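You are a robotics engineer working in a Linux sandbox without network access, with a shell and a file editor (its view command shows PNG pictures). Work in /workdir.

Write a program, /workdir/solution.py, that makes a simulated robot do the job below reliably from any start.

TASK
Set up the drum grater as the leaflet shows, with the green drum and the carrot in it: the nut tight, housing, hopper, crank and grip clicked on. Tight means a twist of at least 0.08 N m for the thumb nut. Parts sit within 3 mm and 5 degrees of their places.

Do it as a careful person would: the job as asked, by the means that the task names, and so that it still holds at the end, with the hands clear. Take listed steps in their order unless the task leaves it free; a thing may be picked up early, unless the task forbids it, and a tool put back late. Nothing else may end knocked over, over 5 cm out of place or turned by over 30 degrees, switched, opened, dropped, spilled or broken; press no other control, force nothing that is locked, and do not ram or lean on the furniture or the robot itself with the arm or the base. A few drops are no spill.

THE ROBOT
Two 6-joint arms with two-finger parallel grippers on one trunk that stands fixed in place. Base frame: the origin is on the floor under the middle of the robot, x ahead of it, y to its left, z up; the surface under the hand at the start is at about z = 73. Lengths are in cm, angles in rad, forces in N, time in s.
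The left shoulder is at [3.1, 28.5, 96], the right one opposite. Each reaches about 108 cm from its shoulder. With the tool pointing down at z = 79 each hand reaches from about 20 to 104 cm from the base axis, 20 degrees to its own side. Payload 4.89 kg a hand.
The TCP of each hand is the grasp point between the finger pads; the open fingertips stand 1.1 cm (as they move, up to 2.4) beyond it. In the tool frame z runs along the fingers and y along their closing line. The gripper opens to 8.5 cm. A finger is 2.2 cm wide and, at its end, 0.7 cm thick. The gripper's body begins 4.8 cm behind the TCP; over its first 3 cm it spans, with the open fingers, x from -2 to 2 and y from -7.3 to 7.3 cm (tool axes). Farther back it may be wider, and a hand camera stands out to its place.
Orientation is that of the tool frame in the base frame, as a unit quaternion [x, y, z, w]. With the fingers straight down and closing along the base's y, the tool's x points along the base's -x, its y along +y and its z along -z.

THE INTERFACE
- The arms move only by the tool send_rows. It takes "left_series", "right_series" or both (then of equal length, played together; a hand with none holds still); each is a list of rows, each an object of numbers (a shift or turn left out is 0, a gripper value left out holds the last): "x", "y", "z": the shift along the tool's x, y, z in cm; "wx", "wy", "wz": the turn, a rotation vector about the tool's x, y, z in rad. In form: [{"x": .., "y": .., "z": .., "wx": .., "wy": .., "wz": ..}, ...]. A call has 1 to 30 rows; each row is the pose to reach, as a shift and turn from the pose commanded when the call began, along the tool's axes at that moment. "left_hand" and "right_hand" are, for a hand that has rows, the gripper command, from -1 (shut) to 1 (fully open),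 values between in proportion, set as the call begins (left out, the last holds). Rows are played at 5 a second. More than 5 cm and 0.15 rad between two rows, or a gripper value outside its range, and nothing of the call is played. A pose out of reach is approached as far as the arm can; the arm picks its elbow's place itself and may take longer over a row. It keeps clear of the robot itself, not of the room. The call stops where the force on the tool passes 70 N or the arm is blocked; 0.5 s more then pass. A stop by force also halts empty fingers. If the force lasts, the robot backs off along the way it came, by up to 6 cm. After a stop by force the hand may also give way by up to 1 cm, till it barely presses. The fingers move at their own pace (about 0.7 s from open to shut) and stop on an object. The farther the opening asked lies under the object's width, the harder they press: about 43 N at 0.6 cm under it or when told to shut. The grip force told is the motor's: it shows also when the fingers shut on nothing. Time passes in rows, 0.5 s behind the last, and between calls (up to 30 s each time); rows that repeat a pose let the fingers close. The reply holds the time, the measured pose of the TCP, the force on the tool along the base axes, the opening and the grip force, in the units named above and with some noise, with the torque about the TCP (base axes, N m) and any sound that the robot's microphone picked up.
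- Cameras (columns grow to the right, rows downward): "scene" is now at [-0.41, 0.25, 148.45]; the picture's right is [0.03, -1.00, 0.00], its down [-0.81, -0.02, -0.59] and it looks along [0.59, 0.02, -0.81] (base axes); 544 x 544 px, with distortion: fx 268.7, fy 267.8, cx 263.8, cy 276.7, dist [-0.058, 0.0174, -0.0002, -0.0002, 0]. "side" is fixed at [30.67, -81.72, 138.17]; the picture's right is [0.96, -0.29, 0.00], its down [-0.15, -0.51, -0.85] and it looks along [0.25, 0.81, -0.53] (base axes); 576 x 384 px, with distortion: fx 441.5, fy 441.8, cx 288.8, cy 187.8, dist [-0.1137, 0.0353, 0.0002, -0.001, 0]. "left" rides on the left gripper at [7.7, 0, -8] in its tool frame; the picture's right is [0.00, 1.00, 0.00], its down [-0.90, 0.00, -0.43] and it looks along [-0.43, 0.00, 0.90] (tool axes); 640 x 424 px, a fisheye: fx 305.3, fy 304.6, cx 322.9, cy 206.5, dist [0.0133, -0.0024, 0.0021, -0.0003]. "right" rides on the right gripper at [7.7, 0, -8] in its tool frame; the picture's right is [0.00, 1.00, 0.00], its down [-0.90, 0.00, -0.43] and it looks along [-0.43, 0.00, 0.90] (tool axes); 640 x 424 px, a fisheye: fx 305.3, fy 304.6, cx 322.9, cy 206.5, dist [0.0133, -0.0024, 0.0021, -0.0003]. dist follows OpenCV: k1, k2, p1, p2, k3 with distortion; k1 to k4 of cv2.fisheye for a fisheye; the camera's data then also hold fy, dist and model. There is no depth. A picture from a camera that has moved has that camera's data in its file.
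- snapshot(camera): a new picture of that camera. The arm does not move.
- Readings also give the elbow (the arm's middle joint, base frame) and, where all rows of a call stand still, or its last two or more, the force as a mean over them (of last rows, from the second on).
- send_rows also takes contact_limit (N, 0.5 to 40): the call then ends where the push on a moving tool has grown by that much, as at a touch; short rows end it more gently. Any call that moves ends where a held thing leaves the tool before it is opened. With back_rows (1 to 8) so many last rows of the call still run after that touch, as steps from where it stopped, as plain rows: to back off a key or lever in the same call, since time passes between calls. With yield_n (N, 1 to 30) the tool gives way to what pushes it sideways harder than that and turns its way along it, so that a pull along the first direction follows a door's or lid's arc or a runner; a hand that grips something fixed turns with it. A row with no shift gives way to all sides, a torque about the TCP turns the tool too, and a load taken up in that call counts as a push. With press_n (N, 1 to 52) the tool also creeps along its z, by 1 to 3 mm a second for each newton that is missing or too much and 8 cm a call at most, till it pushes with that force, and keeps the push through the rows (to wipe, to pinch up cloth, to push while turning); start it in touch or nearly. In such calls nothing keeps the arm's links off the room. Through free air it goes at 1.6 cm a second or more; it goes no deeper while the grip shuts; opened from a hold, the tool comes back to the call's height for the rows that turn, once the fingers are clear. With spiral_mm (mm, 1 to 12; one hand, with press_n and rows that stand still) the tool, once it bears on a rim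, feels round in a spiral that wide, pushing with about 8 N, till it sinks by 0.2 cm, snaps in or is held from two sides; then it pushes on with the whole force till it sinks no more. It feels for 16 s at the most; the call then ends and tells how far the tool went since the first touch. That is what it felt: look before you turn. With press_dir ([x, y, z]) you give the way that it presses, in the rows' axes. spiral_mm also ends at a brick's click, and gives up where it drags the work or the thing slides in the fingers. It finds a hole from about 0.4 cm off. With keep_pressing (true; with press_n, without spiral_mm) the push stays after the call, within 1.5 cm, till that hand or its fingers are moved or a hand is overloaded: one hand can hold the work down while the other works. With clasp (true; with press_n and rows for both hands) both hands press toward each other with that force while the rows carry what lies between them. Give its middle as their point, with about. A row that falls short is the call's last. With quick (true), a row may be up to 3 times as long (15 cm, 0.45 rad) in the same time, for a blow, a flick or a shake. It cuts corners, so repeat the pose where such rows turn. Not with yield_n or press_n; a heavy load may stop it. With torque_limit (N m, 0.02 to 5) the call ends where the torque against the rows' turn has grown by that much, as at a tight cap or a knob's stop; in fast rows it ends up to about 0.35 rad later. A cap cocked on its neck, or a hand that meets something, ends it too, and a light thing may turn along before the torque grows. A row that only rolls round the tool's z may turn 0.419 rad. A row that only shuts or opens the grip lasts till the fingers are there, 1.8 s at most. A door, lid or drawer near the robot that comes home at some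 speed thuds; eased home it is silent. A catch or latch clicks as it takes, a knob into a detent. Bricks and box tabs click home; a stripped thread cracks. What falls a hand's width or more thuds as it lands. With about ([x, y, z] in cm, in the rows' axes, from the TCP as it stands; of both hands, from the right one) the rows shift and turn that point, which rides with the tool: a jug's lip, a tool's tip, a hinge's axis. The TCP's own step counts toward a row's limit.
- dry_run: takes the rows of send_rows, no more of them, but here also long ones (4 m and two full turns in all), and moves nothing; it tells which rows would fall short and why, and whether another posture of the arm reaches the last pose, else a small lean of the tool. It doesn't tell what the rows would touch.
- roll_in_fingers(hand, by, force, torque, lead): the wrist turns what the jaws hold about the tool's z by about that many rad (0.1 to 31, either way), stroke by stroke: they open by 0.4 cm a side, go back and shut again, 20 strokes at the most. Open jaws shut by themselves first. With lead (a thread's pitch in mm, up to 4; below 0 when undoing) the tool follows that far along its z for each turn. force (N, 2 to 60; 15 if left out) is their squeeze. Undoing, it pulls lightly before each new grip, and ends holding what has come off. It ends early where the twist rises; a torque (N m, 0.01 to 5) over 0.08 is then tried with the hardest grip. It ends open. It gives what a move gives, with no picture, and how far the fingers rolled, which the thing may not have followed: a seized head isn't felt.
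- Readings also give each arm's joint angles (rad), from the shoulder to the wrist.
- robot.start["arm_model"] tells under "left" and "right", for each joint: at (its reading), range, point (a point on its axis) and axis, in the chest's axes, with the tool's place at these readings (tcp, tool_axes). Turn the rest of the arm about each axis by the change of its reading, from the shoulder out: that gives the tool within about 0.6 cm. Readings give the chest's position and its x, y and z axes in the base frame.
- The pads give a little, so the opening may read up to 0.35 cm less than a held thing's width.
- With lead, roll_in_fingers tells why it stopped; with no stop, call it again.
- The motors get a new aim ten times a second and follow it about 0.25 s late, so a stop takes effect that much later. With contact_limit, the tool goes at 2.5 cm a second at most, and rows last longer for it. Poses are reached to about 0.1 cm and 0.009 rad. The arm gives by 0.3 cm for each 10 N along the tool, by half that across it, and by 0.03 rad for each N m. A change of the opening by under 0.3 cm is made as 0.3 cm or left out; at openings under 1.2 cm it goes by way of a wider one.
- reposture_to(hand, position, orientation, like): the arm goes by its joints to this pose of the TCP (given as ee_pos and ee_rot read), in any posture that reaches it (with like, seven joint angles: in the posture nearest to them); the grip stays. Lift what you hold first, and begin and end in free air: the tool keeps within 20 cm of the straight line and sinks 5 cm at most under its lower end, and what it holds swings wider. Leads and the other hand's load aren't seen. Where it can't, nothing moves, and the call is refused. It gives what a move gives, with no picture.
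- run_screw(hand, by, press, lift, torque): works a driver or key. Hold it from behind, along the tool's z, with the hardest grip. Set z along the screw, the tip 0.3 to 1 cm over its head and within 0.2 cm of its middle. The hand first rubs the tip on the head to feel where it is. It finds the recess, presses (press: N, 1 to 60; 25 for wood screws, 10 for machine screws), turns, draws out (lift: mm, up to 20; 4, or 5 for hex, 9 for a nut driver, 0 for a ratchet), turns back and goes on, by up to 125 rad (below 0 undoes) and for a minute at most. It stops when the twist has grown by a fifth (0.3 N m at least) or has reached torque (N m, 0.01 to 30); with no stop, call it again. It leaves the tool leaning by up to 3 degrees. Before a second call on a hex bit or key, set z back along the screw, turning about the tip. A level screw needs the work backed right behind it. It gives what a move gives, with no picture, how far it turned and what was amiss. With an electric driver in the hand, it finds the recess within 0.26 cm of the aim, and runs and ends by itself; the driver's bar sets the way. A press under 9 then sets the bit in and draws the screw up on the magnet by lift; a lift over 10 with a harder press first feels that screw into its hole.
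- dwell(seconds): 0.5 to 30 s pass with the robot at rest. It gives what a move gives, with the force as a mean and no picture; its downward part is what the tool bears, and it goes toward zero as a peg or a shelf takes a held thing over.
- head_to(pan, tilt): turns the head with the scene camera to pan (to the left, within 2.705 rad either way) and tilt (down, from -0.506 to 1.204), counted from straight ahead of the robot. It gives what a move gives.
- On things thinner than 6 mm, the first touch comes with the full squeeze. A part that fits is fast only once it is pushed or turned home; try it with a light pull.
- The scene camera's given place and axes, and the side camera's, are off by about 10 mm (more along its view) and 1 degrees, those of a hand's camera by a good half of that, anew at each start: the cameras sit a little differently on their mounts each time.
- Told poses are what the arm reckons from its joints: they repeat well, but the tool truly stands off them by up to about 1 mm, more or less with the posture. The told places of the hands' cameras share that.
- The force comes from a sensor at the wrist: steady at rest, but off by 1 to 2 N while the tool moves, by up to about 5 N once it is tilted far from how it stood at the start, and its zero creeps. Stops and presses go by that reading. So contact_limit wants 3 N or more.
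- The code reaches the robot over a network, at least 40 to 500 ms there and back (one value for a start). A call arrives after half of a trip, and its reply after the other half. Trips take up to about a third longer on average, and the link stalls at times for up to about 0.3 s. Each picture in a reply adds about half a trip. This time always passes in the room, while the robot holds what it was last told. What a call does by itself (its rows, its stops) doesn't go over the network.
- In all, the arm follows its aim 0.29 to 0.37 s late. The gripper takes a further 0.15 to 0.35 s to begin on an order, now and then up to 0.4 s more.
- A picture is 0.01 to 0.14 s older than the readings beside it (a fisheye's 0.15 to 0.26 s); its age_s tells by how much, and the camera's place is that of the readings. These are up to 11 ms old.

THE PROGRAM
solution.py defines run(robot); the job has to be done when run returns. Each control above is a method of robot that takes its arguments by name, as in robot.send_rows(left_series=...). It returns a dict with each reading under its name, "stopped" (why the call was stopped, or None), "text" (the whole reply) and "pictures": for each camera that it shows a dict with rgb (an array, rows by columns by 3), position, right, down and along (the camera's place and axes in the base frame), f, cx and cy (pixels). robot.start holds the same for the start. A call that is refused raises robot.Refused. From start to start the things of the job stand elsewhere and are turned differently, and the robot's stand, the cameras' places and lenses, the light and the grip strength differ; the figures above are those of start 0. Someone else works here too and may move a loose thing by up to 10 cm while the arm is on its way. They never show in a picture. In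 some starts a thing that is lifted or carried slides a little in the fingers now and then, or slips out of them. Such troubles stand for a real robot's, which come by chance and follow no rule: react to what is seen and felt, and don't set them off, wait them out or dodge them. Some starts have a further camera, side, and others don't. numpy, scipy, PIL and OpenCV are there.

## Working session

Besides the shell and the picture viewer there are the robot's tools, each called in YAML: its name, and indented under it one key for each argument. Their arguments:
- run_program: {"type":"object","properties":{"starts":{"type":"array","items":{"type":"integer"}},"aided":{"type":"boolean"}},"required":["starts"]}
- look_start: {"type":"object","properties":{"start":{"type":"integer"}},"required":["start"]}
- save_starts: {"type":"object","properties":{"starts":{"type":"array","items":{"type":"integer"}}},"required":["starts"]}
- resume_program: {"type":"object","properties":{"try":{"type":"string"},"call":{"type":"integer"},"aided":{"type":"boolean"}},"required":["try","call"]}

Start 0 reads:
t: 0.0
left_ee_pos: [53.03, 18.19, 101.01]
left_ee_rot: [0.0, 1.0, 0.0, 0.0]
left_force: [0.0, 0.0, 0.0]
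left_wrist_torque: [0.0, 0.0, 0.0]
left_finger_gap: 8.51
left_grasp_force: 0.0
left_joint angles: [0.211, 0.094, 0.0, 1.817, 1.909, 1.571, 0.211]
left_elbow: [9.79, 40.51, 138.31]
right_ee_pos: [49.65, -26.03, 107.32]
right_ee_rot: [0.0, 1.0, 0.0, 0.0]
right_force: [0.0, 0.0, 0.0]
right_wrist_torque: [0.0, 0.0, 0.0]
right_finger_gap: 8.51
right_grasp_force: 0.0
right_joint angles: [0.058, -0.096, 0.0, 1.841, 1.744, 1.571, 0.058]
right_elbow: [1.79, -41.49, 138.31]
chest position: [-0.0, 0.02, 96.0]
chest axes: [[1.0, -0.0002, 0.0], [0.0002, 1.0, 0.0], [0.0, 0.0, 1.0]]
head pan, tilt: [0.031, 0.944]
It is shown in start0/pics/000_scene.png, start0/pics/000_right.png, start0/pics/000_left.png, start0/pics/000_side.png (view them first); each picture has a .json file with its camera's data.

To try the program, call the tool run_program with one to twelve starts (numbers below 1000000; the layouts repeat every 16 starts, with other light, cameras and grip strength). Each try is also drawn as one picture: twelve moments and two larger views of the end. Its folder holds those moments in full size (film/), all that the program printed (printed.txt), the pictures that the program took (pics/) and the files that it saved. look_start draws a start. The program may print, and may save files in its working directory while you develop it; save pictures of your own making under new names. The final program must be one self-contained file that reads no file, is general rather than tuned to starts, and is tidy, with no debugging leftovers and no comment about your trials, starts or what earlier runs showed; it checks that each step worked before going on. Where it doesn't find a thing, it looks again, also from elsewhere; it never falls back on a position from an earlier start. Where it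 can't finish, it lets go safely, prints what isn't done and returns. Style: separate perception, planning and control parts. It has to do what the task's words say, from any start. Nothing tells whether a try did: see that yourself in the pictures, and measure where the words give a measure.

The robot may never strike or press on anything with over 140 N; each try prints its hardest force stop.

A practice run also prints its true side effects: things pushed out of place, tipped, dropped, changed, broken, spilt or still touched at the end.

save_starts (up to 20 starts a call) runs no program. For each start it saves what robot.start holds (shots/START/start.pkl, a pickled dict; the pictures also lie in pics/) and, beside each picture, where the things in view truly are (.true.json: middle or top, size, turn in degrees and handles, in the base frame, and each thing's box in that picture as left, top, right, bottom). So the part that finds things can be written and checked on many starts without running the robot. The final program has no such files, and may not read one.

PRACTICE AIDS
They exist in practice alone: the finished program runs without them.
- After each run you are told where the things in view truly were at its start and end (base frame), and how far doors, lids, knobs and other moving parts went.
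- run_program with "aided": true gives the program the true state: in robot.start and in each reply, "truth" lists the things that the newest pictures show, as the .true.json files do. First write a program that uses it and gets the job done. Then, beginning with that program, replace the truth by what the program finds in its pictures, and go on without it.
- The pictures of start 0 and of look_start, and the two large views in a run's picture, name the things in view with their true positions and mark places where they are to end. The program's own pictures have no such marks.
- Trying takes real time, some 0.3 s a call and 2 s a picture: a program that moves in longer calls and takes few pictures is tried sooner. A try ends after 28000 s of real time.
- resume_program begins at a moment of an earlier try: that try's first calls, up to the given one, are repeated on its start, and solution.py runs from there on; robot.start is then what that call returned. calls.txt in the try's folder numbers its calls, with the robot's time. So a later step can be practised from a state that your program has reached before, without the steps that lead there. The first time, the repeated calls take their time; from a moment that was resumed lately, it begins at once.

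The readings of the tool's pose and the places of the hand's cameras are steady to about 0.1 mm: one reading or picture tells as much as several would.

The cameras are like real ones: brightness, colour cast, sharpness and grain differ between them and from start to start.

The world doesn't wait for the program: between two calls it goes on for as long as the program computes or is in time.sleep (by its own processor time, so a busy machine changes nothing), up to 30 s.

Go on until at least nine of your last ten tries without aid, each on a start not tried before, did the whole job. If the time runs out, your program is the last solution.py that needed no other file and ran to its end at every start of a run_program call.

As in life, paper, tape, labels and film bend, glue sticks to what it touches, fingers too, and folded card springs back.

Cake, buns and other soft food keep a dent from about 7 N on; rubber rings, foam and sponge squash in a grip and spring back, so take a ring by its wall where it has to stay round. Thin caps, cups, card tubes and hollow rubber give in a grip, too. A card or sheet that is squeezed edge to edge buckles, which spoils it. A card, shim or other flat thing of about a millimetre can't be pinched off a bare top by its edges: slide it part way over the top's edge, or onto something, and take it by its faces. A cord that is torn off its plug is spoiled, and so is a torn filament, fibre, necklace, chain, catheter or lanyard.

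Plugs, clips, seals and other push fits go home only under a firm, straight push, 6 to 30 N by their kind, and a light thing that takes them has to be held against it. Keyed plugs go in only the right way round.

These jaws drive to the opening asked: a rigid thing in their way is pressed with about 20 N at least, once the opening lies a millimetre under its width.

```bash
cd /workdir; ls -laR . | head -50; cat start0/pics/*.json; nproc; free -g; python3 -c "import numpy, scipy, cv2, PIL; print(numpy.__version__, scipy.__version__, cv2.__version__, PIL.__version__)"; python3 --version; pip list 2>/dev/null
```

```text
.:
total 16
drwxr-xr-x  4 agent agent 4096 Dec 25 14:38 .
drwxr-xr-x 22 root  root  4096 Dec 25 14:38 ..
drwxr-xr-x  2 agent agent 4096 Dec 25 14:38 pics
drwxr-xr-x  3 agent agent 4096 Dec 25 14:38 start0

./pics:
total 8
drwxr-xr-x 2 agent agent 4096 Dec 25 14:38 .
drwxr-xr-x 4 agent agent 4096 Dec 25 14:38 ..

./start0:
total 12
drwxr-xr-x 3 agent agent 4096 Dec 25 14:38 .
drwxr-xr-x 4 agent agent 4096 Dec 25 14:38 ..
drwxr-xr-x 2 agent agent 4096 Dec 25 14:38 pics

./start0/pics:
total 1568
drwxr-xr-x 2 agent agent   4096 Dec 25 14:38 .
drwxr-xr-x 3 agent agent   4096 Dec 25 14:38 ..
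-rw-r--r-- 1 agent agent    270 Jan  1  1970 000_left.json
-rw-r--r-- 1 agent agent 400021 Jan  1  1970 000_left.png
-rw-r--r-- 1 agent agent    268 Jan  1  1970 000_right.json
-rw-r--r-- 1 agent agent 380663 Jan  1  1970 000_right.png
-rw-r--r-- 1 agent agent    272 Jan  1  1970 000_scene.json
-rw-r--r-- 1 agent agent 404228 Jan  1  1970 000_scene.png
-rw-r--r-- 1 agent agent    274 Jan  1  1970 000_side.json
-rw-r--r-- 1 agent agent 390318 Jan  1  1970 000_side.png
{"position": [45.28, 18.17, 108.96], "right": [0.0004, 1.0, -0.0005], "down": [0.903, -0.0001, 0.4297], "along": [0.4297, -0.0006, -0.903], "f": 305.3, "cx": 322.9, "cy": 206.5, "fy": 304.6, "dist": [0.0133, -0.0024, 0.0021, -0.0003], "model": "fisheye", "age_s": 0.155}{"position": [41.91, -26.1, 115.22], "right": [-0.0007, 1.0, -0.0004], "down": [0.9028, 0.0007, 0.43], "along": [0.43, -0.0001, -0.9028], "f": 305.3, "cx": 322.9, "cy": 206.5, "fy": 304.6, "dist": [0.0133, -0.0024, 0.0021, -0.0003], "model": "fisheye", "age_s": 0.214}{"position": [-0.41, 0.25, 148.45], "right": [0.0304, -0.9995, 0.0], "down": [-0.8096, -0.0246, -0.5865], "along": [0.5862, 0.0178, -0.81], "f": 268.7, "cx": 263.8, "cy": 276.7, "fy": 267.8, "dist": [-0.058, 0.0174, -0.0002, -0.0002, 0], "model": "radial", "age_s": 0.035}{"position": [30.67, -81.72, 138.17], "right": [0.9571, -0.2898, 0.0], "down": [-0.154, -0.5084, -0.8473], "along": [0.2456, 0.8109, -0.5312], "f": 441.5, "cx": 288.8, "cy": 187.8, "fy": 441.8, "dist": [-0.1137, 0.0353, 0.0002, -0.001, 0], "model": "radial", "age_s": 0.108}2
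               total        used        free      shared  buff/cache   available
Mem:               3           0           3           0           0           3
Swap:              0           0           0
2.3.5 1.16.1 4.12.0 12.3.0
Python 3.13.15
```

View /workdir/start0/pics/000_scene.png

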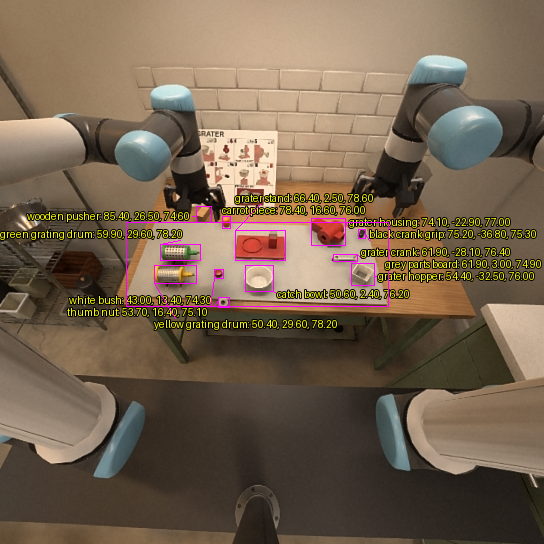

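View /workdir/start0/pics/000_right.png

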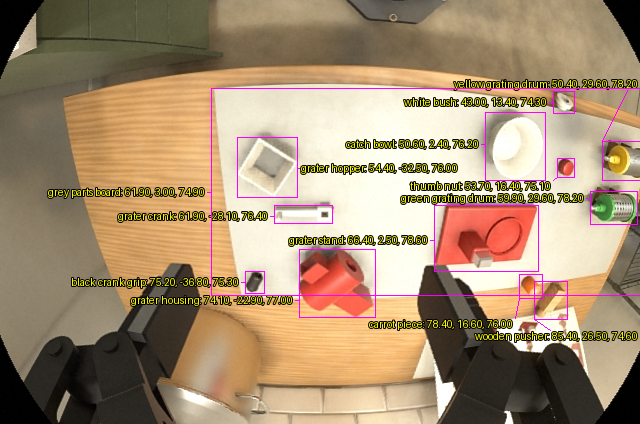

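View /workdir/start0/pics/000_left.png

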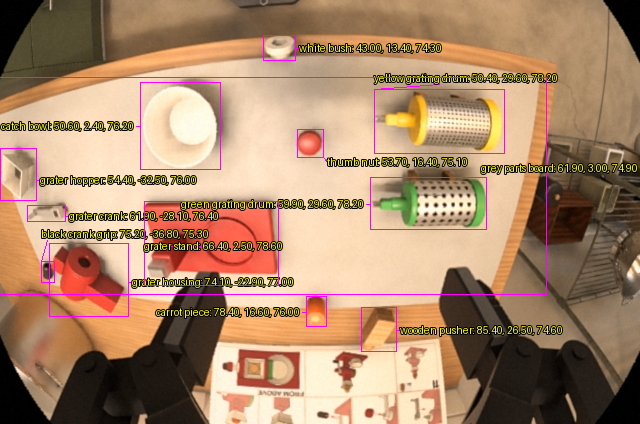

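View /workdir/start0/pics/000_side.png

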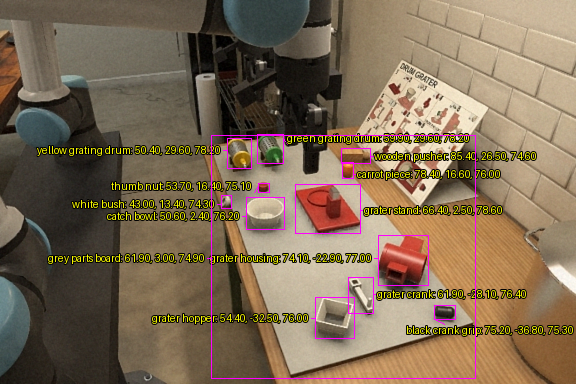

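save_starts:
  starts: [0,1,2,3,4,5,6,7,8,9,10,11,12,13,14,15]

```text
shots/0: start.pkl, pics/000_scene.true.json, pics/000_right.true.json, pics/000_left.true.json, pics/000_side.true.json
shots/1: start.pkl, pics/000_scene.true.json, pics/000_right.true.json, pics/000_left.true.json, pics/000_side.true.json
shots/2: start.pkl, pics/000_scene.true.json, pics/000_right.true.json, pics/000_left.true.json, pics/000_side.true.json
shots/3: start.pkl, pics/000_scene.true.json, pics/000_right.true.json, pics/000_left.true.json, pics/000_side.true.json
shots/4: start.pkl, pics/000_scene.true.json, pics/000_right.true.json, pics/000_left.true.json, pics/000_side.true.json
shots/5: start.pkl, pics/000_scene.true.json, pics/000_right.true.json, pics/000_left.true.json, pics/000_side.true.json
shots/6: start.pkl, pics/000_scene.true.json, pics/000_right.true.json, pics/000_left.true.json, pics/000_side.true.json
shots/7: start.pkl, pics/000_scene.true.json, pics/000_right.true.json, pics/000_left.true.json, pics/000_side.true.json
shots/8: start.pkl, pics/000_scene.true.json, pics/000_right.true.json, pics/000_left.true.json, pics/000_side.true.json
shots/9: start.pkl, pics/000_scene.true.json, pics/000_right.true.json, pics/000_left.true.json, pics/000_side.true.json
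shots/10: start.pkl, pics/000_scene.true.json, pics/000_right.true.json, pics/000_left.true.json, pics/000_side.true.json
shots/11: start.pkl, pics/000_scene.true.json, pics/000_right.true.json, pics/000_left.true.json, pics/000_side.true.json
shots/12: start.pkl, pics/000_scene.true.json, pics/000_right.true.json, pics/000_left.true.json, pics/000_side.true.json
shots/13: start.pkl, pics/000_scene.true.json, pics/000_right.true.json, pics/000_left.true.json, pics/000_side.true.json
shots/14: start.pkl, pics/000_scene.true.json, pics/000_right.true.json, pics/000_left.true.json, pics/000_side.true.json
shots/15: start.pkl, pics/000_scene.true.json, pics/000_right.true.json, pics/000_left.true.json, pics/000_side.true.json
```

```bash
cd /workdir; ls -R shots | head -40; cat shots/0/pics/*scene.true.json; python3 -c "
import pickle
d=pickle.load(open('shots/0/start.pkl','rb'))
for k,v in d.items():
    if k=='pictures':
        for c,p in v.items(): print(c,{a:(b if a!='rgb' else b.shape) for a,b in p.items()})
    else: print(k,v)
"
```

```text
shots:
0
1
10
11
12
13
14
15
2
3
4
5
6
7
8
9

shots/0:
pics
start.pkl

shots/0/pics:
000_left.json
000_left.png
000_left.true.json
000_right.json
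000_right.png
000_right.true.json
000_scene.json
000_scene.png
000_scene.true.json
000_side.json
000_side.png
000_side.true.json

shots/1:
pics
start.pkl

{"time_s": 0.0, "things": [{"name": "catch bowl", "centre": [50.6, 2.4, 76.2], "size": [9.0, 8.7, 4.0], "yaw": -76.0, "tilt": 0, "foot_top_z": [74.2, 78.2], "box": [245, 265, 273, 291]}, {"name": "green grating drum", "centre": [59.9, 29.6, 78.2], "size": [5.8, 5.7, 12.8], "yaw": 115.0, "tilt": 90, "foot_top_z": [75.3, 81.1], "box": [160, 244, 200, 260]}, {"name": "white bush", "centre": [43.0, 13.4, 74.3], "size": [3.2, 3.0, 1.6], "yaw": -90.0, "tilt": 57, "foot_top_z": [72.6, 76.0], "box": [218, 297, 229, 307]}, {"name": "carrot piece", "centre": [78.4, 16.6, 76.0], "size": [2.9, 2.9, 3.6], "yaw": 140.0, "tilt": 0, "foot_top_z": [74.2, 77.8], "box": [222, 216, 230, 228]}, {"name": "wooden pusher", "centre": [85.4, 26.5, 74.6], "size": [3.2, 3.2, 8.4], "yaw": -107.0, "tilt": 90, "foot_top_z": [73.0, 76.2], "box": [196, 206, 211, 222]}, {"name": "grater housing", "centre": [74.1, -22.9, 77.0], "size": [8.5, 6.1, 13.5], "yaw": 135.0, "tilt": 97, "foot_top_z": [73.1, 80.9], "box": [311, 218, 345, 245]}, {"name": "grater crank", "centre": [61.9, -28.1, 76.4], "size": [8.2, 2.0, 2.8], "yaw": -90.0, "tilt": 0, "foot_top_z": [75.0, 77.8], "box": [333, 254, 357, 261]}, {"name": "thumb nut", "centre": [53.7, 16.4, 75.1], "size": [2.8, 2.8, 1.8], "yaw": 59.0, "tilt": 0, "foot_top_z": [74.2, 76.0], "box": [214, 269, 223, 278]}, {"name": "black crank grip", "centre": [75.2, -36.8, 75.3], "size": [2.3, 2.3, 3.5], "yaw": 151.0, "tilt": 88, "foot_top_z": [74.1, 76.5], "box": [358, 229, 365, 238]}, {"name": "grater hopper", "centre": [54.4, -32.5, 76.0], "size": [5.8, 5.8, 3.6], "yaw": -125.0, "tilt": 0, "foot_top_z": [74.2, 77.8], "box":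 [351, 263, 374, 285]}, {"name": "yellow grating drum", "centre": [50.4, 29.6, 78.2], "size": [5.8, 5.7, 12.8], "yaw": 168.0, "tilt": 90, "foot_top_z": [75.3, 81.1], "box": [154, 265, 196, 283]}, {"name": "grey parts board", "centre": [61.9, 3.0, 74.9], "size": [86.0, 36.0, 3.7], "yaw": -90.0, "tilt": 0, "foot_top_z": [73.0, 76.7], "box": [126, 222, 388, 306]}, {"name": "grater stand", "centre": [66.4, 2.5, 78.6], "size": [18.0, 11.0, 8.9], "yaw": -90.0, "tilt": 0, "foot_top_z": [74.2, 83.1], "box": [235, 230, 285, 260]}]}stopped None
text t: 0.0
left_ee_pos: [53.03, 18.19, 101.01]
left_ee_rot: [0.0, 1.0, 0.0, 0.0]
left_force: [0.0, 0.0, 0.0]
left_wrist_torque: [0.0, 0.0, 0.0]
left_finger_gap: 8.51
left_grasp_force: 0.0
left_joint angles: [0.211, 0.094, 0.0, 1.817, 1.909, 1.571, 0.211]
left_elbow: [9.79, 40.51, 138.31]
right_ee_pos: [49.65, -26.03, 107.32]
right_ee_rot: [0.0, 1.0, 0.0, 0.0]
right_force: [0.0, 0.0, 0.0]
right_wrist_torque: [0.0, 0.0, 0.0]
right_finger_gap: 8.51
right_grasp_force: 0.0
right_joint angles: [0.058, -0.096, 0.0, 1.841, 1.744, 1.571, 0.058]
right_elbow: [1.79, -41.49, 138.31]
chest position: [-0.0, 0.02, 96.0]
chest axes: [[1.0, -0.0002, 0.0], [0.0002, 1.0, 0.0], [0.0, 0.0, 1.0]]
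head pan, tilt: [0.031, 0.944]
t 0.0
left_ee_pos [53.03, 18.19, 101.01]
left_ee_rot [0.0, 1.0, 0.0, 0.0]
left_force [0.0, 0.0, 0.0]
left_wrist_torque [0.0, 0.0, 0.0]
left_finger_gap 8.51
left_grasp_force 0.0
left_joint angles [0.211, 0.094, 0.0, 1.817, 1.909, 1.571, 0.211]
left_elbow [9.79, 40.51, 138.31]
right_ee_pos [49.65, -26.03, 107.32]
right_ee_rot [0.0, 1.0, 0.0, 0.0]
right_force [0.0, 0.0, 0.0]
right_wrist_torque [0.0, 0.0, 0.0]
right_finger_gap 8.51
right_grasp_force 0.0
right_joint angles [0.058, -0.096, 0.0, 1.841, 1.744, 1.571, 0.058]
right_elbow [1.79, -41.49, 138.31]
chest position [-0.0, 0.02, 96.0]
chest axes [[1.0, -0.0002, 0.0], [0.0002, 1.0, 0.0], [0.0, 0.0, 1.0]]
head pan, tilt [0.031, 0.944]
scene {'position': array([ -0.41,   0.25, 148.45]), 'right': array([ 0.0304, -0.9995,  0.    ]), 'down': array([-0.8096, -0.0246, -0.5865]), 'along': array([ 0.5862,  0.0178, -0.81  ]), 'f': 268.7, 'cx': 263.8, 'cy': 276.7, 'fy': 267.8, 'dist': array([-0.058 ,  0.0174, -0.0002, -0.0002,  0.    ]), 'model': 'radial', 'age_s': 0.035, 'rgb': (544, 544, 3)}
right {'position': array([ 41.91, -26.1 , 115.22]), 'right': array([-7.e-04,  1.e+00, -4.e-04]), 'down': array([9.028e-01, 7.000e-04, 4.300e-01]), 'along': array([ 4.300e-01, -1.000e-04, -9.028e-01]), 'f': 305.3, 'cx': 322.9, 'cy': 206.5, 'fy': 304.6, 'dist': array([ 0.0133, -0.0024,  0.0021, -0.0003]), 'model': 'fisheye', 'age_s': 0.214, 'rgb': (424, 640, 3)}
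left {'position': array([ 45.28,  18.17, 108.96]), 'right': array([ 4.e-04,  1.e+00, -5.e-04]), 'down': array([ 9.030e-01, -1.000e-04,  4.297e-01]), 'along': array([ 4.297e-01, -6.000e-04, -9.030e-01]), 'f': 305.3, 'cx': 322.9, 'cy': 206.5, 'fy': 304.6, 'dist': array([ 0.0133, -0.0024,  0.0021, -0.0003]), 'model': 'fisheye', 'age_s': 0.155, 'rgb': (424, 640, 3)}
side {'position': array([ 30.67, -81.72, 138.17]), 'right': array([ 0.9571, -0.2898,  0.    ]), 'down': array([-0.154 , -0.5084, -0.8473]), 'along': array([ 0.2456,  0.8109, -0.5312]), 'f': 441.5, 'cx': 288.8, 'cy': 187.8, 'fy': 441.8, 'dist': array([-0.1137,  0.0353,  0.0002, -0.001 ,  0.    ]), 'model': 'radial', 'age_s': 0.108, 'rgb': (384, 576, 3)}
arm_model {'left': {'at': [0.21153, 0.09477, 0.0, 1.81602, 1.91009, 1.57062, 0.21136], 'range': [[-2.96706, 2.96706], [-1.65806, 1.95477], [0.0, 0.0], [0.03491, 2.86234], [-1.15192, 4.76475], [-2.96706, 2.96706], [-3.05433, 3.05433]], 'point': [[6.0, 42.0, 0.0], [3.1, 28.51, 0.0], [3.1, 28.51, 0.0], [9.79, 40.47, 42.31], [45.92, 32.71, 29.23], [43.25, 20.3, 29.23], [53.02, 18.2, 19.22]], 'axis': [[0.0, 0.0, -1.0], [0.2099, 0.9777, 0.0], [0.0, 0.0, 0.0], [0.2099, 0.9777, 0.0], [-0.2099, -0.9777, 0.0], [0.9777, -0.2099, -0.0007], [0.0008, 0.0, 1.0]], 'slides': [False, False, False, False, False, False, False], 'tcp': [53.01, 18.2, 5.02], 'tool_axes': [[-1.0, 0.0002, 0.0008], [0.0002, 1.0, 0.0], [-0.0008, 0.0, -1.0]]}, 'right': {'at': [0.05812, -0.09687, 0.0, 1.84115, 1.74393, 1.57097, 0.05707], 'range': [[-2.96706, 2.96706], [-1.65806, 1.95477], [0.0, 0.0], [0.03491, 2.86234], [-1.15192, 4.76475], [-2.96706, 2.96706], [-3.05433, 3.05433]], 'point': [[6.0, -42.0, 0.0], [5.2, -28.22, 0.0], [5.2, -28.22, 0.0], [1.86, -41.54, 42.3], [40.4, -39.3, 35.54], [39.67, -26.62,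 35.54], [49.65, -26.04, 25.53]], 'axis': [[0.0, 0.0, 1.0], [-0.0581, 0.9983, 0.0], [0.0, 0.0, 0.0], [-0.0581, 0.9983, 0.0], [0.0581, -0.9983, 0.0], [-0.9983, -0.0581, 0.0004], [-0.0003, -0.0002, -1.0]], 'slides': [False, False, False, False, False, False, False], 'tcp': [49.64, -26.04, 11.33], 'tool_axes': [[-1.0, -0.001, 0.0003], [-0.001, 1.0, -0.0002], [-0.0003, -0.0002, -1.0]]}}
```

```bash
cd /workdir; cat > tab.py <<'EOF'
import json,glob,sys
names=None
rows={}
for s in range(16):
    T={}
    for f in glob.glob(f'shots/{s}/pics/*.true.json'):
        for t in json.load(open(f))['things']:
            T[t['name']]=t
    for n,t in T.items():
        rows.setdefault(n,[]).append((s,t))
for n,l in rows.items():
    print(n)
    for s,t in l:
        print('  ',s,t['centre'],t['size'],t['yaw'],t['tilt'],t['foot_top_z'],{k:v for k,v in t.items() if k not in('name','centre','size','yaw','tilt','foot_top_z','box')})
EOF
python3 tab.py
python3 -c "
from PIL import Image
import numpy as np
ims=[Image.open(f'shots/{s}/pics/000_scene.png').convert('RGB').crop((90,110,450,340)).resize((500,320),Image.LANCZOS) for s in range(16)]
W=Image.new('RGB',(2000,1280))
for i,m in enumerate(ims): W.paste(m,((i%4)*500,(i//4)*320))
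W.save('pics/all_scene.png')
"
```

```text
catch bowl
   0 [50.6, 2.4, 76.2] [9.0, 8.7, 4.0] -76.0 0 [74.2, 78.2] {}
   1 [38.6, 14.6, 76.2] [9.0, 8.7, 4.0] -55.0 0 [74.2, 78.2] {}
   2 [77.8, 25.6, 76.2] [9.0, 8.7, 4.0] 122.0 0 [74.2, 78.2] {}
   3 [43.8, 6.9, 76.2] [9.0, 8.7, 4.0] 33.0 0 [74.2, 78.2] {}
   4 [44.3, 12.9, 76.2] [9.0, 8.7, 4.0] 137.0 0 [74.2, 78.2] {}
   5 [58.3, 2.3, 76.2] [9.0, 8.7, 4.0] -72.0 0 [74.2, 78.2] {}
   6 [84.0, -14.3, 76.2] [9.0, 8.7, 4.0] -106.0 0 [74.2, 78.2] {}
   7 [66.0, 14.7, 76.2] [9.0, 8.7, 4.0] 113.0 0 [74.2, 78.2] {}
   8 [68.4, 24.6, 76.2] [9.0, 8.7, 4.0] 91.0 0 [74.2, 78.2] {}
   9 [75.5, 28.8, 76.2] [9.0, 8.7, 4.0] 49.0 0 [74.2, 78.2] {}
   10 [49.2, 1.9, 76.2] [9.0, 8.7, 4.0] 9.0 0 [74.2, 78.2] {}
   11 [81.4, 32.6, 76.2] [9.0, 8.7, 4.0] -134.0 0 [74.2, 78.2] {}
   12 [46.1, -3.0, 76.2] [9.0, 8.7, 4.0] -80.0 0 [74.2, 78.2] {}
   13 [56.6, 11.8, 76.2] [9.0, 8.7, 4.0] -5.0 0 [74.2, 78.2] {}
   14 [52.2, -0.7, 76.2] [9.0, 8.7, 4.0] -179.0 0 [74.2, 78.2] {}
   15 [49.7, 11.6, 76.2] [9.0, 8.7, 4.0] 88.0 0 [74.2, 78.2] {}
green grating drum
   0 [59.9, 29.6, 78.2] [5.8, 5.7, 12.8] 115.0 90 [75.3, 81.1] {}
   1 [49.9, 29.6, 78.2] [5.8, 5.7, 12.8] 107.0 90 [75.3, 81.1] {}
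   2 [59.9, 29.6, 78.2] [5.8, 5.7, 12.8] 104.0 90 [75.3, 81.1] {}
   3 [54.9, 24.6, 78.2] [5.8, 5.7, 12.8] 113.0 90 [75.3, 81.1] {}
   4 [54.9, 29.6, 78.2] [5.8, 5.7, 12.8] 104.0 90 [75.3, 81.1] {}
   5 [49.7, 20.9, 78.2] [5.8, 5.7, 12.8] 163.0 90 [75.3, 81.1] {}
   6 [64.9, 19.6, 78.2] [5.8, 5.7, 12.8] 101.0 90 [75.3, 81.1] {}
   7 [54.9, 24.6, 78.2] [5.8, 5.7, 12.8] 104.0 90 [75.3, 81.1] {}
   8 [59.9, 19.6, 78.2] [5.8, 5.7, 12.8] 108.0 90 [75.3, 81.1] {}
   9 [64.9, 19.6, 78.2] [5.8, 5.7, 12.8] 106.0 90 [75.3, 81.1] {}
   10 [59.9, 29.6, 78.2] [5.8, 5.7, 12.8] 106.0 90 [75.3, 81.1] {}
   11 [69.9, 29.6, 78.2] [5.8, 5.7, 12.8] 118.0 90 [75.3, 81.1] {}
   12 [59.9, 29.6, 78.2] [5.8, 5.7, 12.8] 109.0 90 [75.3, 81.1] {}
   13 [69.9, 24.6, 78.2] [5.8, 5.7, 12.8] 104.0 90 [75.3, 81.1] {}
   14 [64.9, 24.6, 78.2] [5.8, 5.7, 12.8] 120.0 90 [75.3, 81.1] {}
   15 [54.9, 29.6, 78.2] [5.8, 5.7, 12.8] 113.0 90 [75.3, 81.1] {}
white bush
   0 [43.0, 13.4, 74.3] [3.2, 3.0, 1.6] -90.0 57 [72.6, 76.0] {}
   1 [53.0, -35.8, 75.0] [3.2, 3.0, 1.6] 154.0 0 [74.2, 75.8] {}
   2 [48.0, 4.3, 75.0] [3.2, 3.0, 1.6] -32.0 0 [74.2, 75.8] {}
   3 [52.1, -27.2, 75.0] [3.2, 3.0, 1.6] -88.0 0 [74.2, 75.8] {}
   4 [64.0, 19.6, 75.0] [3.2, 3.0, 1.6] -120.0 0 [74.2, 75.8] {}
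   5 [87.8, -23.9, 75.0] [3.2, 3.0, 1.6] -22.0 0 [74.2, 75.8] {}
   6 [67.0, -46.3, 75.0] [3.2, 3.0, 1.6] -167.0 0 [74.2, 75.8] {}
   7 [59.0, -42.2, 75.0] [3.2, 3.0, 1.6] -18.0 0 [74.2, 75.8] {}
   8 [53.7, -25.2, 75.0] [3.2, 3.0, 1.6] -63.0 0 [74.2, 75.8] {}
   9 [83.1, -18.4, 75.0] [3.2, 3.0, 1.6] -99.0 0 [74.2, 75.8] {}
   10 [44.3, -13.7, 75.0] [3.2, 3.0, 1.6] -81.0 0 [74.2, 75.8] {}
   11 [56.6, -7.6, 75.0] [3.2, 3.0, 1.6] 94.0 0 [74.2, 75.8] {}
   12 [61.2, -36.2, 75.0] [3.2, 3.0, 1.6] -142.0 0 [74.2, 75.8] {}
   13 [74.7, -43.5, 75.0] [3.2, 3.0, 1.6] -18.0 0 [74.2, 75.8] {}
   14 [80.4, 11.9, 75.0] [3.2, 3.0, 1.6] -179.0 0 [74.2, 75.8] {}
   15 [68.2, -16.1, 75.0] [3.2, 3.0, 1.6] -150.0 0 [74.2, 75.8] {}
carrot piece
   0 [78.4, 16.6, 76.0] [2.9, 2.9, 3.6] 140.0 0 [74.2, 77.8] {}
   1 [65.2, 38.8, 76.0] [2.9, 2.9, 3.6] 52.0 0 [74.2, 77.8] {}
   2 [68.1, 36.9, 76.0] [2.9, 2.9, 3.6] 63.0 0 [74.2, 77.8] {}
   3 [61.4, 10.2, 76.0] [2.9, 2.9, 3.6] -144.0 0 [74.2, 77.8] {}
   4 [72.0, 4.1, 76.0] [2.9, 2.9, 3.6] 32.0 0 [74.2, 77.8] {}
   5 [48.6, 32.4, 76.0] [2.9, 2.9, 3.6] -82.0 0 [74.2, 77.8] {}
   6 [88.9, -4.8, 74.4] [2.9, 2.9, 3.6] -89.0 90 [72.4, 76.4] {}
   7 [52.2, 0.8, 76.0] [2.9, 2.9, 3.6] 64.0 0 [74.2, 77.8] {}
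   8 [83.8, -22.0, 74.4] [2.9, 2.9, 3.6] 90.0 90 [72.7, 76.1] {}
   9 [86.4, 9.4, 74.8] [2.9, 2.9, 3.6] 157.0 0 [73.0, 76.6] {}
   10 [45.8, 15.9, 76.0] [2.9, 2.9, 3.6] 8.0 0 [74.2, 77.8] {}
   11 [95.0, -2.7, 74.4] [2.9, 2.9, 3.6] 88.0 90 [72.7, 76.1] {}
   12 [72.8, 30.8, 76.0] [2.9, 2.9, 3.6] -114.0 0 [74.2, 77.8] {}
   13 [94.3, 31.3, 74.4] [2.9, 2.9, 3.6] 84.0 90 [72.7, 76.1] {}
   14 [86.6, -1.5, 74.8] [2.9, 2.9, 3.6] -112.0 0 [73.0, 76.6] {}
   15 [42.5, 2.5, 76.0] [2.9, 2.9, 3.6] 120.0 0 [74.2, 77.8] {}
wooden pusher
   0 [85.4, 26.5, 74.6] [3.2, 3.2, 8.4] -107.0 90 [73.0, 76.2] {}
   1 [40.4, 4.3, 78.4] [3.2, 3.2, 8.4] 62.0 0 [74.2, 82.6] {}
   2 [76.2, 38.2, 78.4] [3.2, 3.2, 8.4] -36.0 0 [74.2, 82.6] {}
   3 [70.8, -1.7, 78.4] [3.2, 3.2, 8.4] 75.0 0 [74.2, 82.6] {}
   4 [65.6, 25.3, 78.4] [3.2, 3.2, 8.4] 126.0 0 [74.2, 82.6] {}
   5 [57.7, 22.2, 78.4] [3.2, 3.2, 8.4] 170.0 0 [74.2, 82.6] {}
   6 [84.6, 3.0, 78.4] [3.2, 3.2, 8.4] 6.0 0 [74.2, 82.6] {}
   7 [69.2, 33.7, 78.4] [3.2, 3.2, 8.4] 157.0 0 [74.2, 82.6] {}
   8 [84.3, 17.7, 74.6] [3.2, 3.2, 8.4] 120.0 90 [73.0, 76.2] {}
   9 [73.0, 15.7, 78.4] [3.2, 3.2, 8.4] 135.0 0 [74.2, 82.6] {}
   10 [77.6, 28.3, 78.4] [3.2, 3.2, 8.4] -100.0 0 [74.2, 82.6] {}
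   11 [72.1, 17.4, 78.4] [3.2, 3.2, 8.4] -45.0 0 [74.2, 82.6] {}
   12 [84.4, 39.9, 74.6] [3.2, 3.2, 8.4] 7.0 90 [73.0, 76.2] {}
   13 [96.9, 6.2, 76.4] [3.2, 3.2, 8.4] 108.0 71 [72.9, 80.0] {}
   14 [57.0, 13.6, 78.4] [3.2, 3.2, 8.4] 81.0 0 [74.2, 82.6] {}
   15 [72.8, 31.2, 78.4] [3.2, 3.2, 8.4] 16.0 0 [74.2, 82.6] {}
grater housing
   0 [74.1, -22.9, 77.0] [8.5, 6.1, 13.5] 135.0 97 [73.1, 80.9] {}
   1 [67.5, -8.3, 77.0] [8.5, 6.1, 13.5] -145.0 97 [73.1, 80.9] {}
   2 [72.0, -21.2, 77.0] [8.5, 6.1, 13.5] -107.0 97 [73.1, 80.9] {}
   3 [47.1, -8.0, 77.0] [8.5, 6.1, 13.5] 5.0 97 [73.1, 80.9] {}
   4 [48.6, -2.3, 77.0] [8.5, 6.1, 13.5] -118.0 97 [73.1, 80.9] {}
   5 [91.8, 7.4, 76.8] [8.5, 6.1, 13.5] 91.0 106 [71.9, 81.7] {}
   6 [59.4, -10.4, 77.0] [8.5, 6.1, 13.5] -66.0 97 [73.1, 80.9] {}
   7 [60.3, -21.3, 77.0] [8.5, 6.1, 13.5] 150.0 97 [73.1, 80.9] {}
   8 [65.6, -24.5, 77.0] [8.5, 6.1, 13.5] 98.0 97 [73.1, 80.9] {}
   9 [77.3, -43.8, 77.0] [8.5, 6.1, 13.5] -20.0 97 [73.1, 80.9] {}
   10 [73.7, -12.0, 77.0] [8.5, 6.1, 13.5] -98.0 97 [73.1, 80.9] {}
   11 [90.8, -8.9, 76.8] [8.5, 6.1, 13.5] 119.0 107 [71.9, 81.6] {}
   12 [70.4, -20.2, 77.0] [8.5, 6.1, 13.5] 174.0 97 [73.1, 80.9] {}
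   13 [81.3, 14.1, 77.0] [8.5, 6.1, 13.5] 96.0 97 [73.1, 80.9] {}
   14 [88.3, -21.8, 76.4] [8.5, 6.1, 13.5] 65.0 100 [71.5, 81.2] {}
   15 [68.2, -33.2, 77.0] [8.5, 6.1, 13.5] 87.0 97 [73.1, 80.9] {}
grater crank
   0 [61.9, -28.1, 76.4] [8.2, 2.0, 2.8] -90.0 0 [75.0, 77.8] {}
   1 [51.9, -28.1, 76.4] [8.2, 2.0, 2.8] -90.0 0 [75.0, 77.8] {}
   2 [61.9, -28.1, 76.4] [8.2, 2.0, 2.8] -90.0 0 [75.0, 77.8] {}
   3 [56.9, -33.1, 76.4] [8.2, 2.0, 2.8] -90.0 0 [75.0, 77.8] {}
   4 [56.9, -28.1, 76.4] [8.2, 2.0, 2.8] -90.0 0 [75.0, 77.8] {}
   5 [91.9, -18.5, 76.4] [8.2, 2.0, 2.8] -45.0 0 [75.0, 77.8] {}
   6 [66.9, -38.1, 76.4] [8.2, 2.0, 2.8] -90.0 0 [75.0, 77.8] {}
   7 [56.9, -33.1, 76.4] [8.2, 2.0, 2.8] -90.0 0 [75.0, 77.8] {}
   8 [61.9, -38.1, 76.4] [8.2, 2.0, 2.8] -90.0 0 [75.0, 77.8] {}
   9 [66.9, -38.1, 76.4] [8.2, 2.0, 2.8] -90.0 0 [75.0, 77.8] {}
   10 [61.9, -28.1, 76.4] [8.2, 2.0, 2.8] -90.0 0 [75.0, 77.8] {}
   11 [71.9, -28.1, 76.4] [8.2, 2.0, 2.8] -90.0 0 [75.0, 77.8] {}
   12 [61.9, -28.1, 76.4] [8.2, 2.0, 2.8] -90.0 0 [75.0, 77.8] {}
   13 [71.9, -33.1, 76.4] [8.2, 2.0, 2.8] -90.0 0 [75.0, 77.8] {}
   14 [66.9, -33.1, 76.4] [8.2, 2.0, 2.8] -90.0 0 [75.0, 77.8] {}
   15 [56.9, -28.1, 76.4] [8.2, 2.0, 2.8] -90.0 0 [75.0, 77.8] {}
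thumb nut
   0 [53.7, 16.4, 75.1] [2.8, 2.8, 1.8] 59.0 0 [74.2, 76.0] {}
   1 [71.8, 1.3, 73.9] [2.8, 2.8, 1.8] -11.0 0 [73.0, 74.8] {}
   2 [81.6, -5.2, 73.9] [2.8, 2.8, 1.8] -145.0 0 [73.0, 74.8] {}
   3 [58.6, -18.1, 75.1] [2.8, 2.8, 1.8] 31.0 0 [74.2, 76.0] {}
   4 [49.3, -17.5, 75.1] [2.8, 2.8, 1.8] 139.0 0 [74.2, 76.0] {}
   5 [82.6, -15.2, 75.1] [2.8, 2.8, 1.8] 166.0 0 [74.2, 76.0] {}
   6 [51.7, -2.6, 75.1] [2.8, 2.8, 1.8] -101.0 0 [74.2, 76.0] {}
   7 [70.0, -8.1, 75.1] [2.8, 2.8, 1.8] -117.0 0 [74.2, 76.0] {}
   8 [44.7, -32.3, 75.1] [2.8, 2.8, 1.8] -123.0 0 [74.2, 76.0] {}
   9 [55.6, -4.3, 75.1] [2.8, 2.8, 1.8] 134.0 0 [74.2, 76.0] {}
   10 [48.0, -6.8, 75.1] [2.8, 2.8, 1.8] -168.0 0 [74.2, 76.0] {}
   11 [64.9, -33.1, 75.1] [2.8, 2.8, 1.8] 143.0 0 [74.2, 76.0] {}
   12 [55.2, -16.0, 75.1] [2.8, 2.8, 1.8] 103.0 0 [74.2, 76.0] {}
   13 [54.0, 1.2, 75.1] [2.8, 2.8, 1.8] 73.0 0 [74.2, 76.0] {}
   14 [50.0, -13.3, 75.1] [2.8, 2.8, 1.8] 6.0 0 [74.2, 76.0] {}
   15 [64.0, -25.7, 75.1] [2.8, 2.8, 1.8] 53.0 0 [74.2, 76.0] {}
black crank grip
   0 [75.2, -36.8, 75.3] [2.3, 2.3, 3.5] 151.0 88 [74.1, 76.5] {}
   1 [35.4, -18.8, 75.3] [2.3, 2.3, 3.5] 102.0 88 [74.1, 76.5] {}
   2 [47.9, -10.4, 75.3] [2.3, 2.3, 3.5] 170.0 88 [74.1, 76.5] {}
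   3 [43.1, -23.7, 75.3] [2.3, 2.3, 3.5] -158.0 88 [74.1, 76.5] {}
   4 [41.6, -4.2, 75.3] [2.3, 2.3, 3.5] -85.0 88 [74.1, 76.5] {}
   5 [87.2, -4.4, 75.3] [2.3, 2.3, 3.5] -104.0 88 [74.1, 76.5] {}
   6 [59.8, -36.7, 75.3] [2.3, 2.3, 3.5] -79.0 88 [74.1, 76.5] {}
   7 [41.7, 2.0, 75.3] [2.3, 2.3, 3.5] -91.0 88 [74.1, 76.5] {}
   8 [66.0, -35.3, 75.3] [2.3, 2.3, 3.5] -168.0 88 [74.1, 76.5] {}
   9 [63.2, -10.1, 75.3] [2.3, 2.3, 3.5] -4.0 88 [74.1, 76.5] {}
   10 [61.7, -36.4, 75.3] [2.3, 2.3, 3.5] -110.0 88 [74.1, 76.5] {}
   11 [64.8, -27.1, 75.3] [2.3, 2.3, 3.5] 71.0 88 [74.1, 76.5] {}
   12 [74.1, -36.1, 75.3] [2.3, 2.3, 3.5] -27.0 88 [74.1, 76.5] {}
   13 [76.5, -25.9, 75.3] [2.3, 2.3, 3.5] 156.0 88 [74.1, 76.5] {}
   14 [71.4, -17.8, 75.3] [2.3, 2.3, 3.5] -92.0 88 [74.1, 76.5] {}
   15 [49.8, -6.2, 75.3] [2.3, 2.3, 3.5] 80.0 88 [74.1, 76.5] {}
grater hopper
   0 [54.4, -32.5, 76.0] [5.8, 5.8, 3.6] -125.0 0 [74.2, 77.8] {}
   1 [52.2, -19.5, 76.0] [5.8, 5.8, 3.6] 93.0 0 [74.2, 77.8] {}
   2 [54.3, -31.8, 76.0] [5.8, 5.8, 3.6] 54.0 0 [74.2, 77.8] {}
   3 [76.3, -19.9, 75.6] [5.8, 5.8, 3.6] 82.0 20 [72.8, 78.4] {}
   4 [62.1, -37.5, 76.0] [5.8, 5.8, 3.6] -8.0 0 [74.2, 77.8] {}
   5 [97.0, -14.4, 76.0] [5.8, 5.8, 3.6] 144.0 0 [74.2, 77.8] {}
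   6 [70.8, -22.7, 76.0] [5.8, 5.8, 3.6] 125.0 0 [74.2, 77.8] {}
   7 [41.9, -36.0, 76.0] [5.8, 5.8, 3.6] -91.0 0 [74.2, 77.8] {}
   8 [81.9, -11.9, 75.5] [5.8, 5.8, 3.6] 33.0 14 [72.8, 78.3] {}
   9 [65.0, -29.2, 76.0] [5.8, 5.8, 3.6] 15.0 0 [74.2, 77.8] {}
   10 [70.7, -34.1, 76.0] [5.8, 5.8, 3.6] -147.0 0 [74.2, 77.8] {}
   11 [87.6, -27.8, 76.0] [5.8, 5.8, 3.6] -174.0 0 [74.2, 77.8] {}
   12 [77.9, -5.8, 76.0] [5.8, 5.8, 3.6] 123.0 0 [74.2, 77.8] {}
   13 [87.5, -7.4, 76.0] [5.8, 5.8, 3.6] -109.0 0 [74.2, 77.8] {}
   14 [78.5, -39.4, 76.0] [5.8, 5.8, 3.6] 41.0 0 [74.2, 77.8] {}
   15 [77.7, -7.6, 75.4] [5.8, 5.8, 3.6] -110.0 18 [72.8, 78.0] {}
yellow grating drum
   0 [50.4, 29.6, 78.2] [5.8, 5.7, 12.8] 168.0 90 [75.3, 81.1] {}
   1 [40.4, 29.6, 78.2] [5.8, 5.7, 12.8] 169.0 90 [75.3, 81.1] {}
   2 [50.4, 29.6, 78.2] [5.8, 5.7, 12.8] 167.0 90 [75.3, 81.1] {}
   3 [45.4, 24.6, 78.2] [5.8, 5.7, 12.8] 167.0 90 [75.3, 81.1] {}
   4 [45.4, 29.6, 78.2] [5.8, 5.7, 12.8] 165.0 90 [75.3, 81.1] {}
   5 [43.0, 14.2, 78.2] [5.8, 5.7, 12.8] -145.0 90 [75.3, 81.1] {}
   6 [55.4, 19.6, 78.2] [5.8, 5.7, 12.8] 162.0 90 [75.3, 81.1] {}
   7 [45.4, 24.6, 78.2] [5.8, 5.7, 12.8] 166.0 90 [75.3, 81.1] {}
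   8 [50.4, 19.6, 78.2] [5.8, 5.7, 12.8] 166.0 90 [75.3, 81.1] {}
   9 [55.4, 19.6, 78.2] [5.8, 5.7, 12.8] 167.0 90 [75.3, 81.1] {}
   10 [50.4, 29.6, 78.2] [5.8, 5.7, 12.8] 168.0 90 [75.3, 81.1] {}
   11 [60.4, 29.6, 78.2] [5.8, 5.7, 12.8] 169.0 90 [75.3, 81.1] {}
   12 [50.4, 29.6, 78.2] [5.8, 5.7, 12.8] 167.0 90 [75.3, 81.1] {}
   13 [60.4, 24.6, 78.2] [5.8, 5.7, 12.8] 166.0 90 [75.3, 81.1] {}
   14 [55.4, 24.6, 78.2] [5.8, 5.7, 12.8] 170.0 90 [75.3, 81.1] {}
   15 [45.4, 29.6, 78.2] [5.8, 5.7, 12.8] 168.0 90 [75.3, 81.1] {}
grey parts board
   0 [61.9, 3.0, 74.9] [86.0, 36.0, 3.7] -90.0 0 [73.0, 76.7] {}
   1 [51.9, 3.0, 74.9] [86.0, 36.0, 3.7] -90.0 0 [73.0, 76.7] {}
   2 [61.9, 3.0, 74.9] [86.0, 36.0, 3.7] -90.0 0 [73.0, 76.7] {}
   3 [56.9, -2.0, 74.9] [86.0, 36.0, 3.7] -90.0 0 [73.0, 76.7] {}
   4 [56.9, 3.0, 74.9] [86.0, 36.0, 3.7] -90.0 0 [73.0, 76.7] {}
   5 [69.9, 3.5, 74.9] [86.0, 36.0, 3.7] -45.0 0 [73.0, 76.7] {}
   6 [66.9, -7.0, 74.9] [86.0, 36.0, 3.7] -90.0 0 [73.0, 76.7] {}
   7 [56.9, -2.0, 74.9] [86.0, 36.0, 3.7] -90.0 0 [73.0, 76.7] {}
   8 [61.9, -7.0, 74.9] [86.0, 36.0, 3.7] -90.0 0 [73.0, 76.7] {}
   9 [66.9, -7.0, 74.9] [86.0, 36.0, 3.7] -90.0 0 [73.0, 76.7] {}
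   10 [61.9, 3.0, 74.9] [86.0, 36.0, 3.7] -90.0 0 [73.0, 76.7] {}
   11 [71.9, 3.0, 74.9] [86.0, 36.0, 3.7] -90.0 0 [73.0, 76.7] {}
   12 [61.9, 3.0, 74.9] [86.0, 36.0, 3.7] -90.0 0 [73.0, 76.7] {}
   13 [71.9, -2.0, 74.9] [86.0, 36.0, 3.7] -90.0 0 [73.0, 76.7] {}
   14 [66.9, -2.0, 74.9] [86.0, 36.0, 3.7] -90.0 0 [73.0, 76.7] {}
   15 [56.9, 3.0, 74.9] [86.0, 36.0, 3.7] -90.0 0 [73.0, 76.7] {}
grater stand
   0 [66.4, 2.5, 78.6] [18.0, 11.0, 8.9] -90.0 0 [74.2, 83.1] {}
   1 [56.4, 2.5, 78.6] [18.0, 11.0, 8.9] -90.0 0 [74.2, 83.1] {}
   2 [66.4, 2.5, 78.6] [18.0, 11.0, 8.9] -90.0 0 [74.2, 83.1] {}
   3 [61.4, -2.5, 78.6] [18.0, 11.0, 8.9] -90.0 0 [74.2, 83.1] {}
   4 [61.4, 2.5, 78.6] [18.0, 11.0, 8.9] -90.0 0 [74.2, 83.1] {}
   5 [73.5, 6.3, 78.6] [18.0, 11.0, 8.9] -45.0 0 [74.2, 83.1] {}
   6 [71.4, -7.5, 78.6] [18.0, 11.0, 8.9] -90.0 0 [74.2, 83.1] {}
   7 [61.4, -2.5, 78.6] [18.0, 11.0, 8.9] -90.0 0 [74.2, 83.1] {}
   8 [66.4, -7.5, 78.6] [18.0, 11.0, 8.9] -90.0 0 [74.2, 83.1] {}
   9 [71.4, -7.5, 78.6] [18.0, 11.0, 8.9] -90.0 0 [74.2, 83.1] {}
   10 [66.4, 2.5, 78.6] [18.0, 11.0, 8.9] -90.0 0 [74.2, 83.1] {}
   11 [76.4, 2.5, 78.6] [18.0, 11.0, 8.9] -90.0 0 [74.2, 83.1] {}
   12 [66.4, 2.5, 78.6] [18.0, 11.0, 8.9] -90.0 0 [74.2, 83.1] {}
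   13 [76.4, -2.5, 78.6] [18.0, 11.0, 8.9] -90.0 0 [74.2, 83.1] {}
   14 [71.4, -2.5, 78.6] [18.0, 11.0, 8.9] -90.0 0 [74.2, 83.1] {}
   15 [61.4, 2.5, 78.6] [18.0, 11.0, 8.9] -90.0 0 [74.2, 83.1] {}
stock pot lid
   1 [85.4, -50.0, 94.4] [24.5, 24.5, 6.0] -78.0 0 [91.4, 97.4] {'handles': [[85.4, -50.0, 96.8]]}
   3 [90.4, -55.0, 94.4] [24.5, 24.5, 6.0] -78.0 0 [91.4, 97.4] {'handles': [[90.4, -55.0, 96.8]]}
   7 [90.4, -55.0, 94.4] [24.5, 24.5, 6.0] -78.0 0 [91.4, 97.4] {'handles': [[90.4, -55.0, 96.8]]}
   13 [105.4, -55.0, 94.4] [24.5, 24.5, 6.0] -78.0 0 [91.4, 97.4] {'handles': [[105.4, -55.0, 96.8]]}
   14 [100.4, -55.0, 94.4] [24.5, 24.5, 6.0] -78.0 0 [91.4, 97.4] {'handles': [[100.4, -55.0, 96.8]]}
   15 [90.4, -50.0, 94.4] [24.5, 24.5, 6.0] -78.0 0 [91.4, 97.4] {'handles': [[90.4, -50.0, 96.8]]}
stock pot
   1 [85.4, -50.0, 82.6] [30.8, 24.3, 19.1] -78.0 0 [73.0, 92.1] {'handles': [[88.5, -64.7, 89.1], [82.3, -35.3, 89.1]]}
   7 [90.4, -55.0, 82.6] [30.8, 24.3, 19.1] -78.0 0 [73.0, 92.1] {'handles': [[93.5, -69.7, 89.1], [87.3, -40.3, 89.1]]}
   14 [100.4, -55.0, 82.6] [30.8, 24.3, 19.1] -78.0 0 [73.0, 92.1] {'handles': [[103.5, -69.7, 89.1], [97.3, -40.3, 89.1]]}
   15 [90.4, -50.0, 82.6] [30.8, 24.3, 19.1] -78.0 0 [73.0, 92.1] {'handles': [[93.5, -64.7, 89.1], [87.3, -35.3, 89.1]]}
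grater leaflet
   1 [87.5, 24.6, 86.3] [42.0, 19.3, 26.5] -92.0 0 [73.0, 99.5] {}
   3 [94.8, 20.5, 86.3] [42.0, 19.3, 26.5] -91.0 0 [73.0, 99.5] {}
   4 [89.2, 18.5, 86.3] [42.0, 19.3, 26.5] -83.0 0 [73.0, 99.5] {}
   5 [79.1, 43.3, 86.3] [42.0, 19.3, 26.5] -49.0 0 [73.0, 99.5] {}
   7 [91.4, 19.1, 86.3] [42.0, 19.3, 26.5] -91.0 0 [73.0, 99.5] {}
   10 [98.3, 21.4, 86.3] [42.0, 19.3, 26.5] -86.0 0 [73.0, 99.5] {}
   15 [93.5, 21.0, 86.3] [42.0, 19.3, 26.5] -92.0 0 [73.0, 99.5] {}
```

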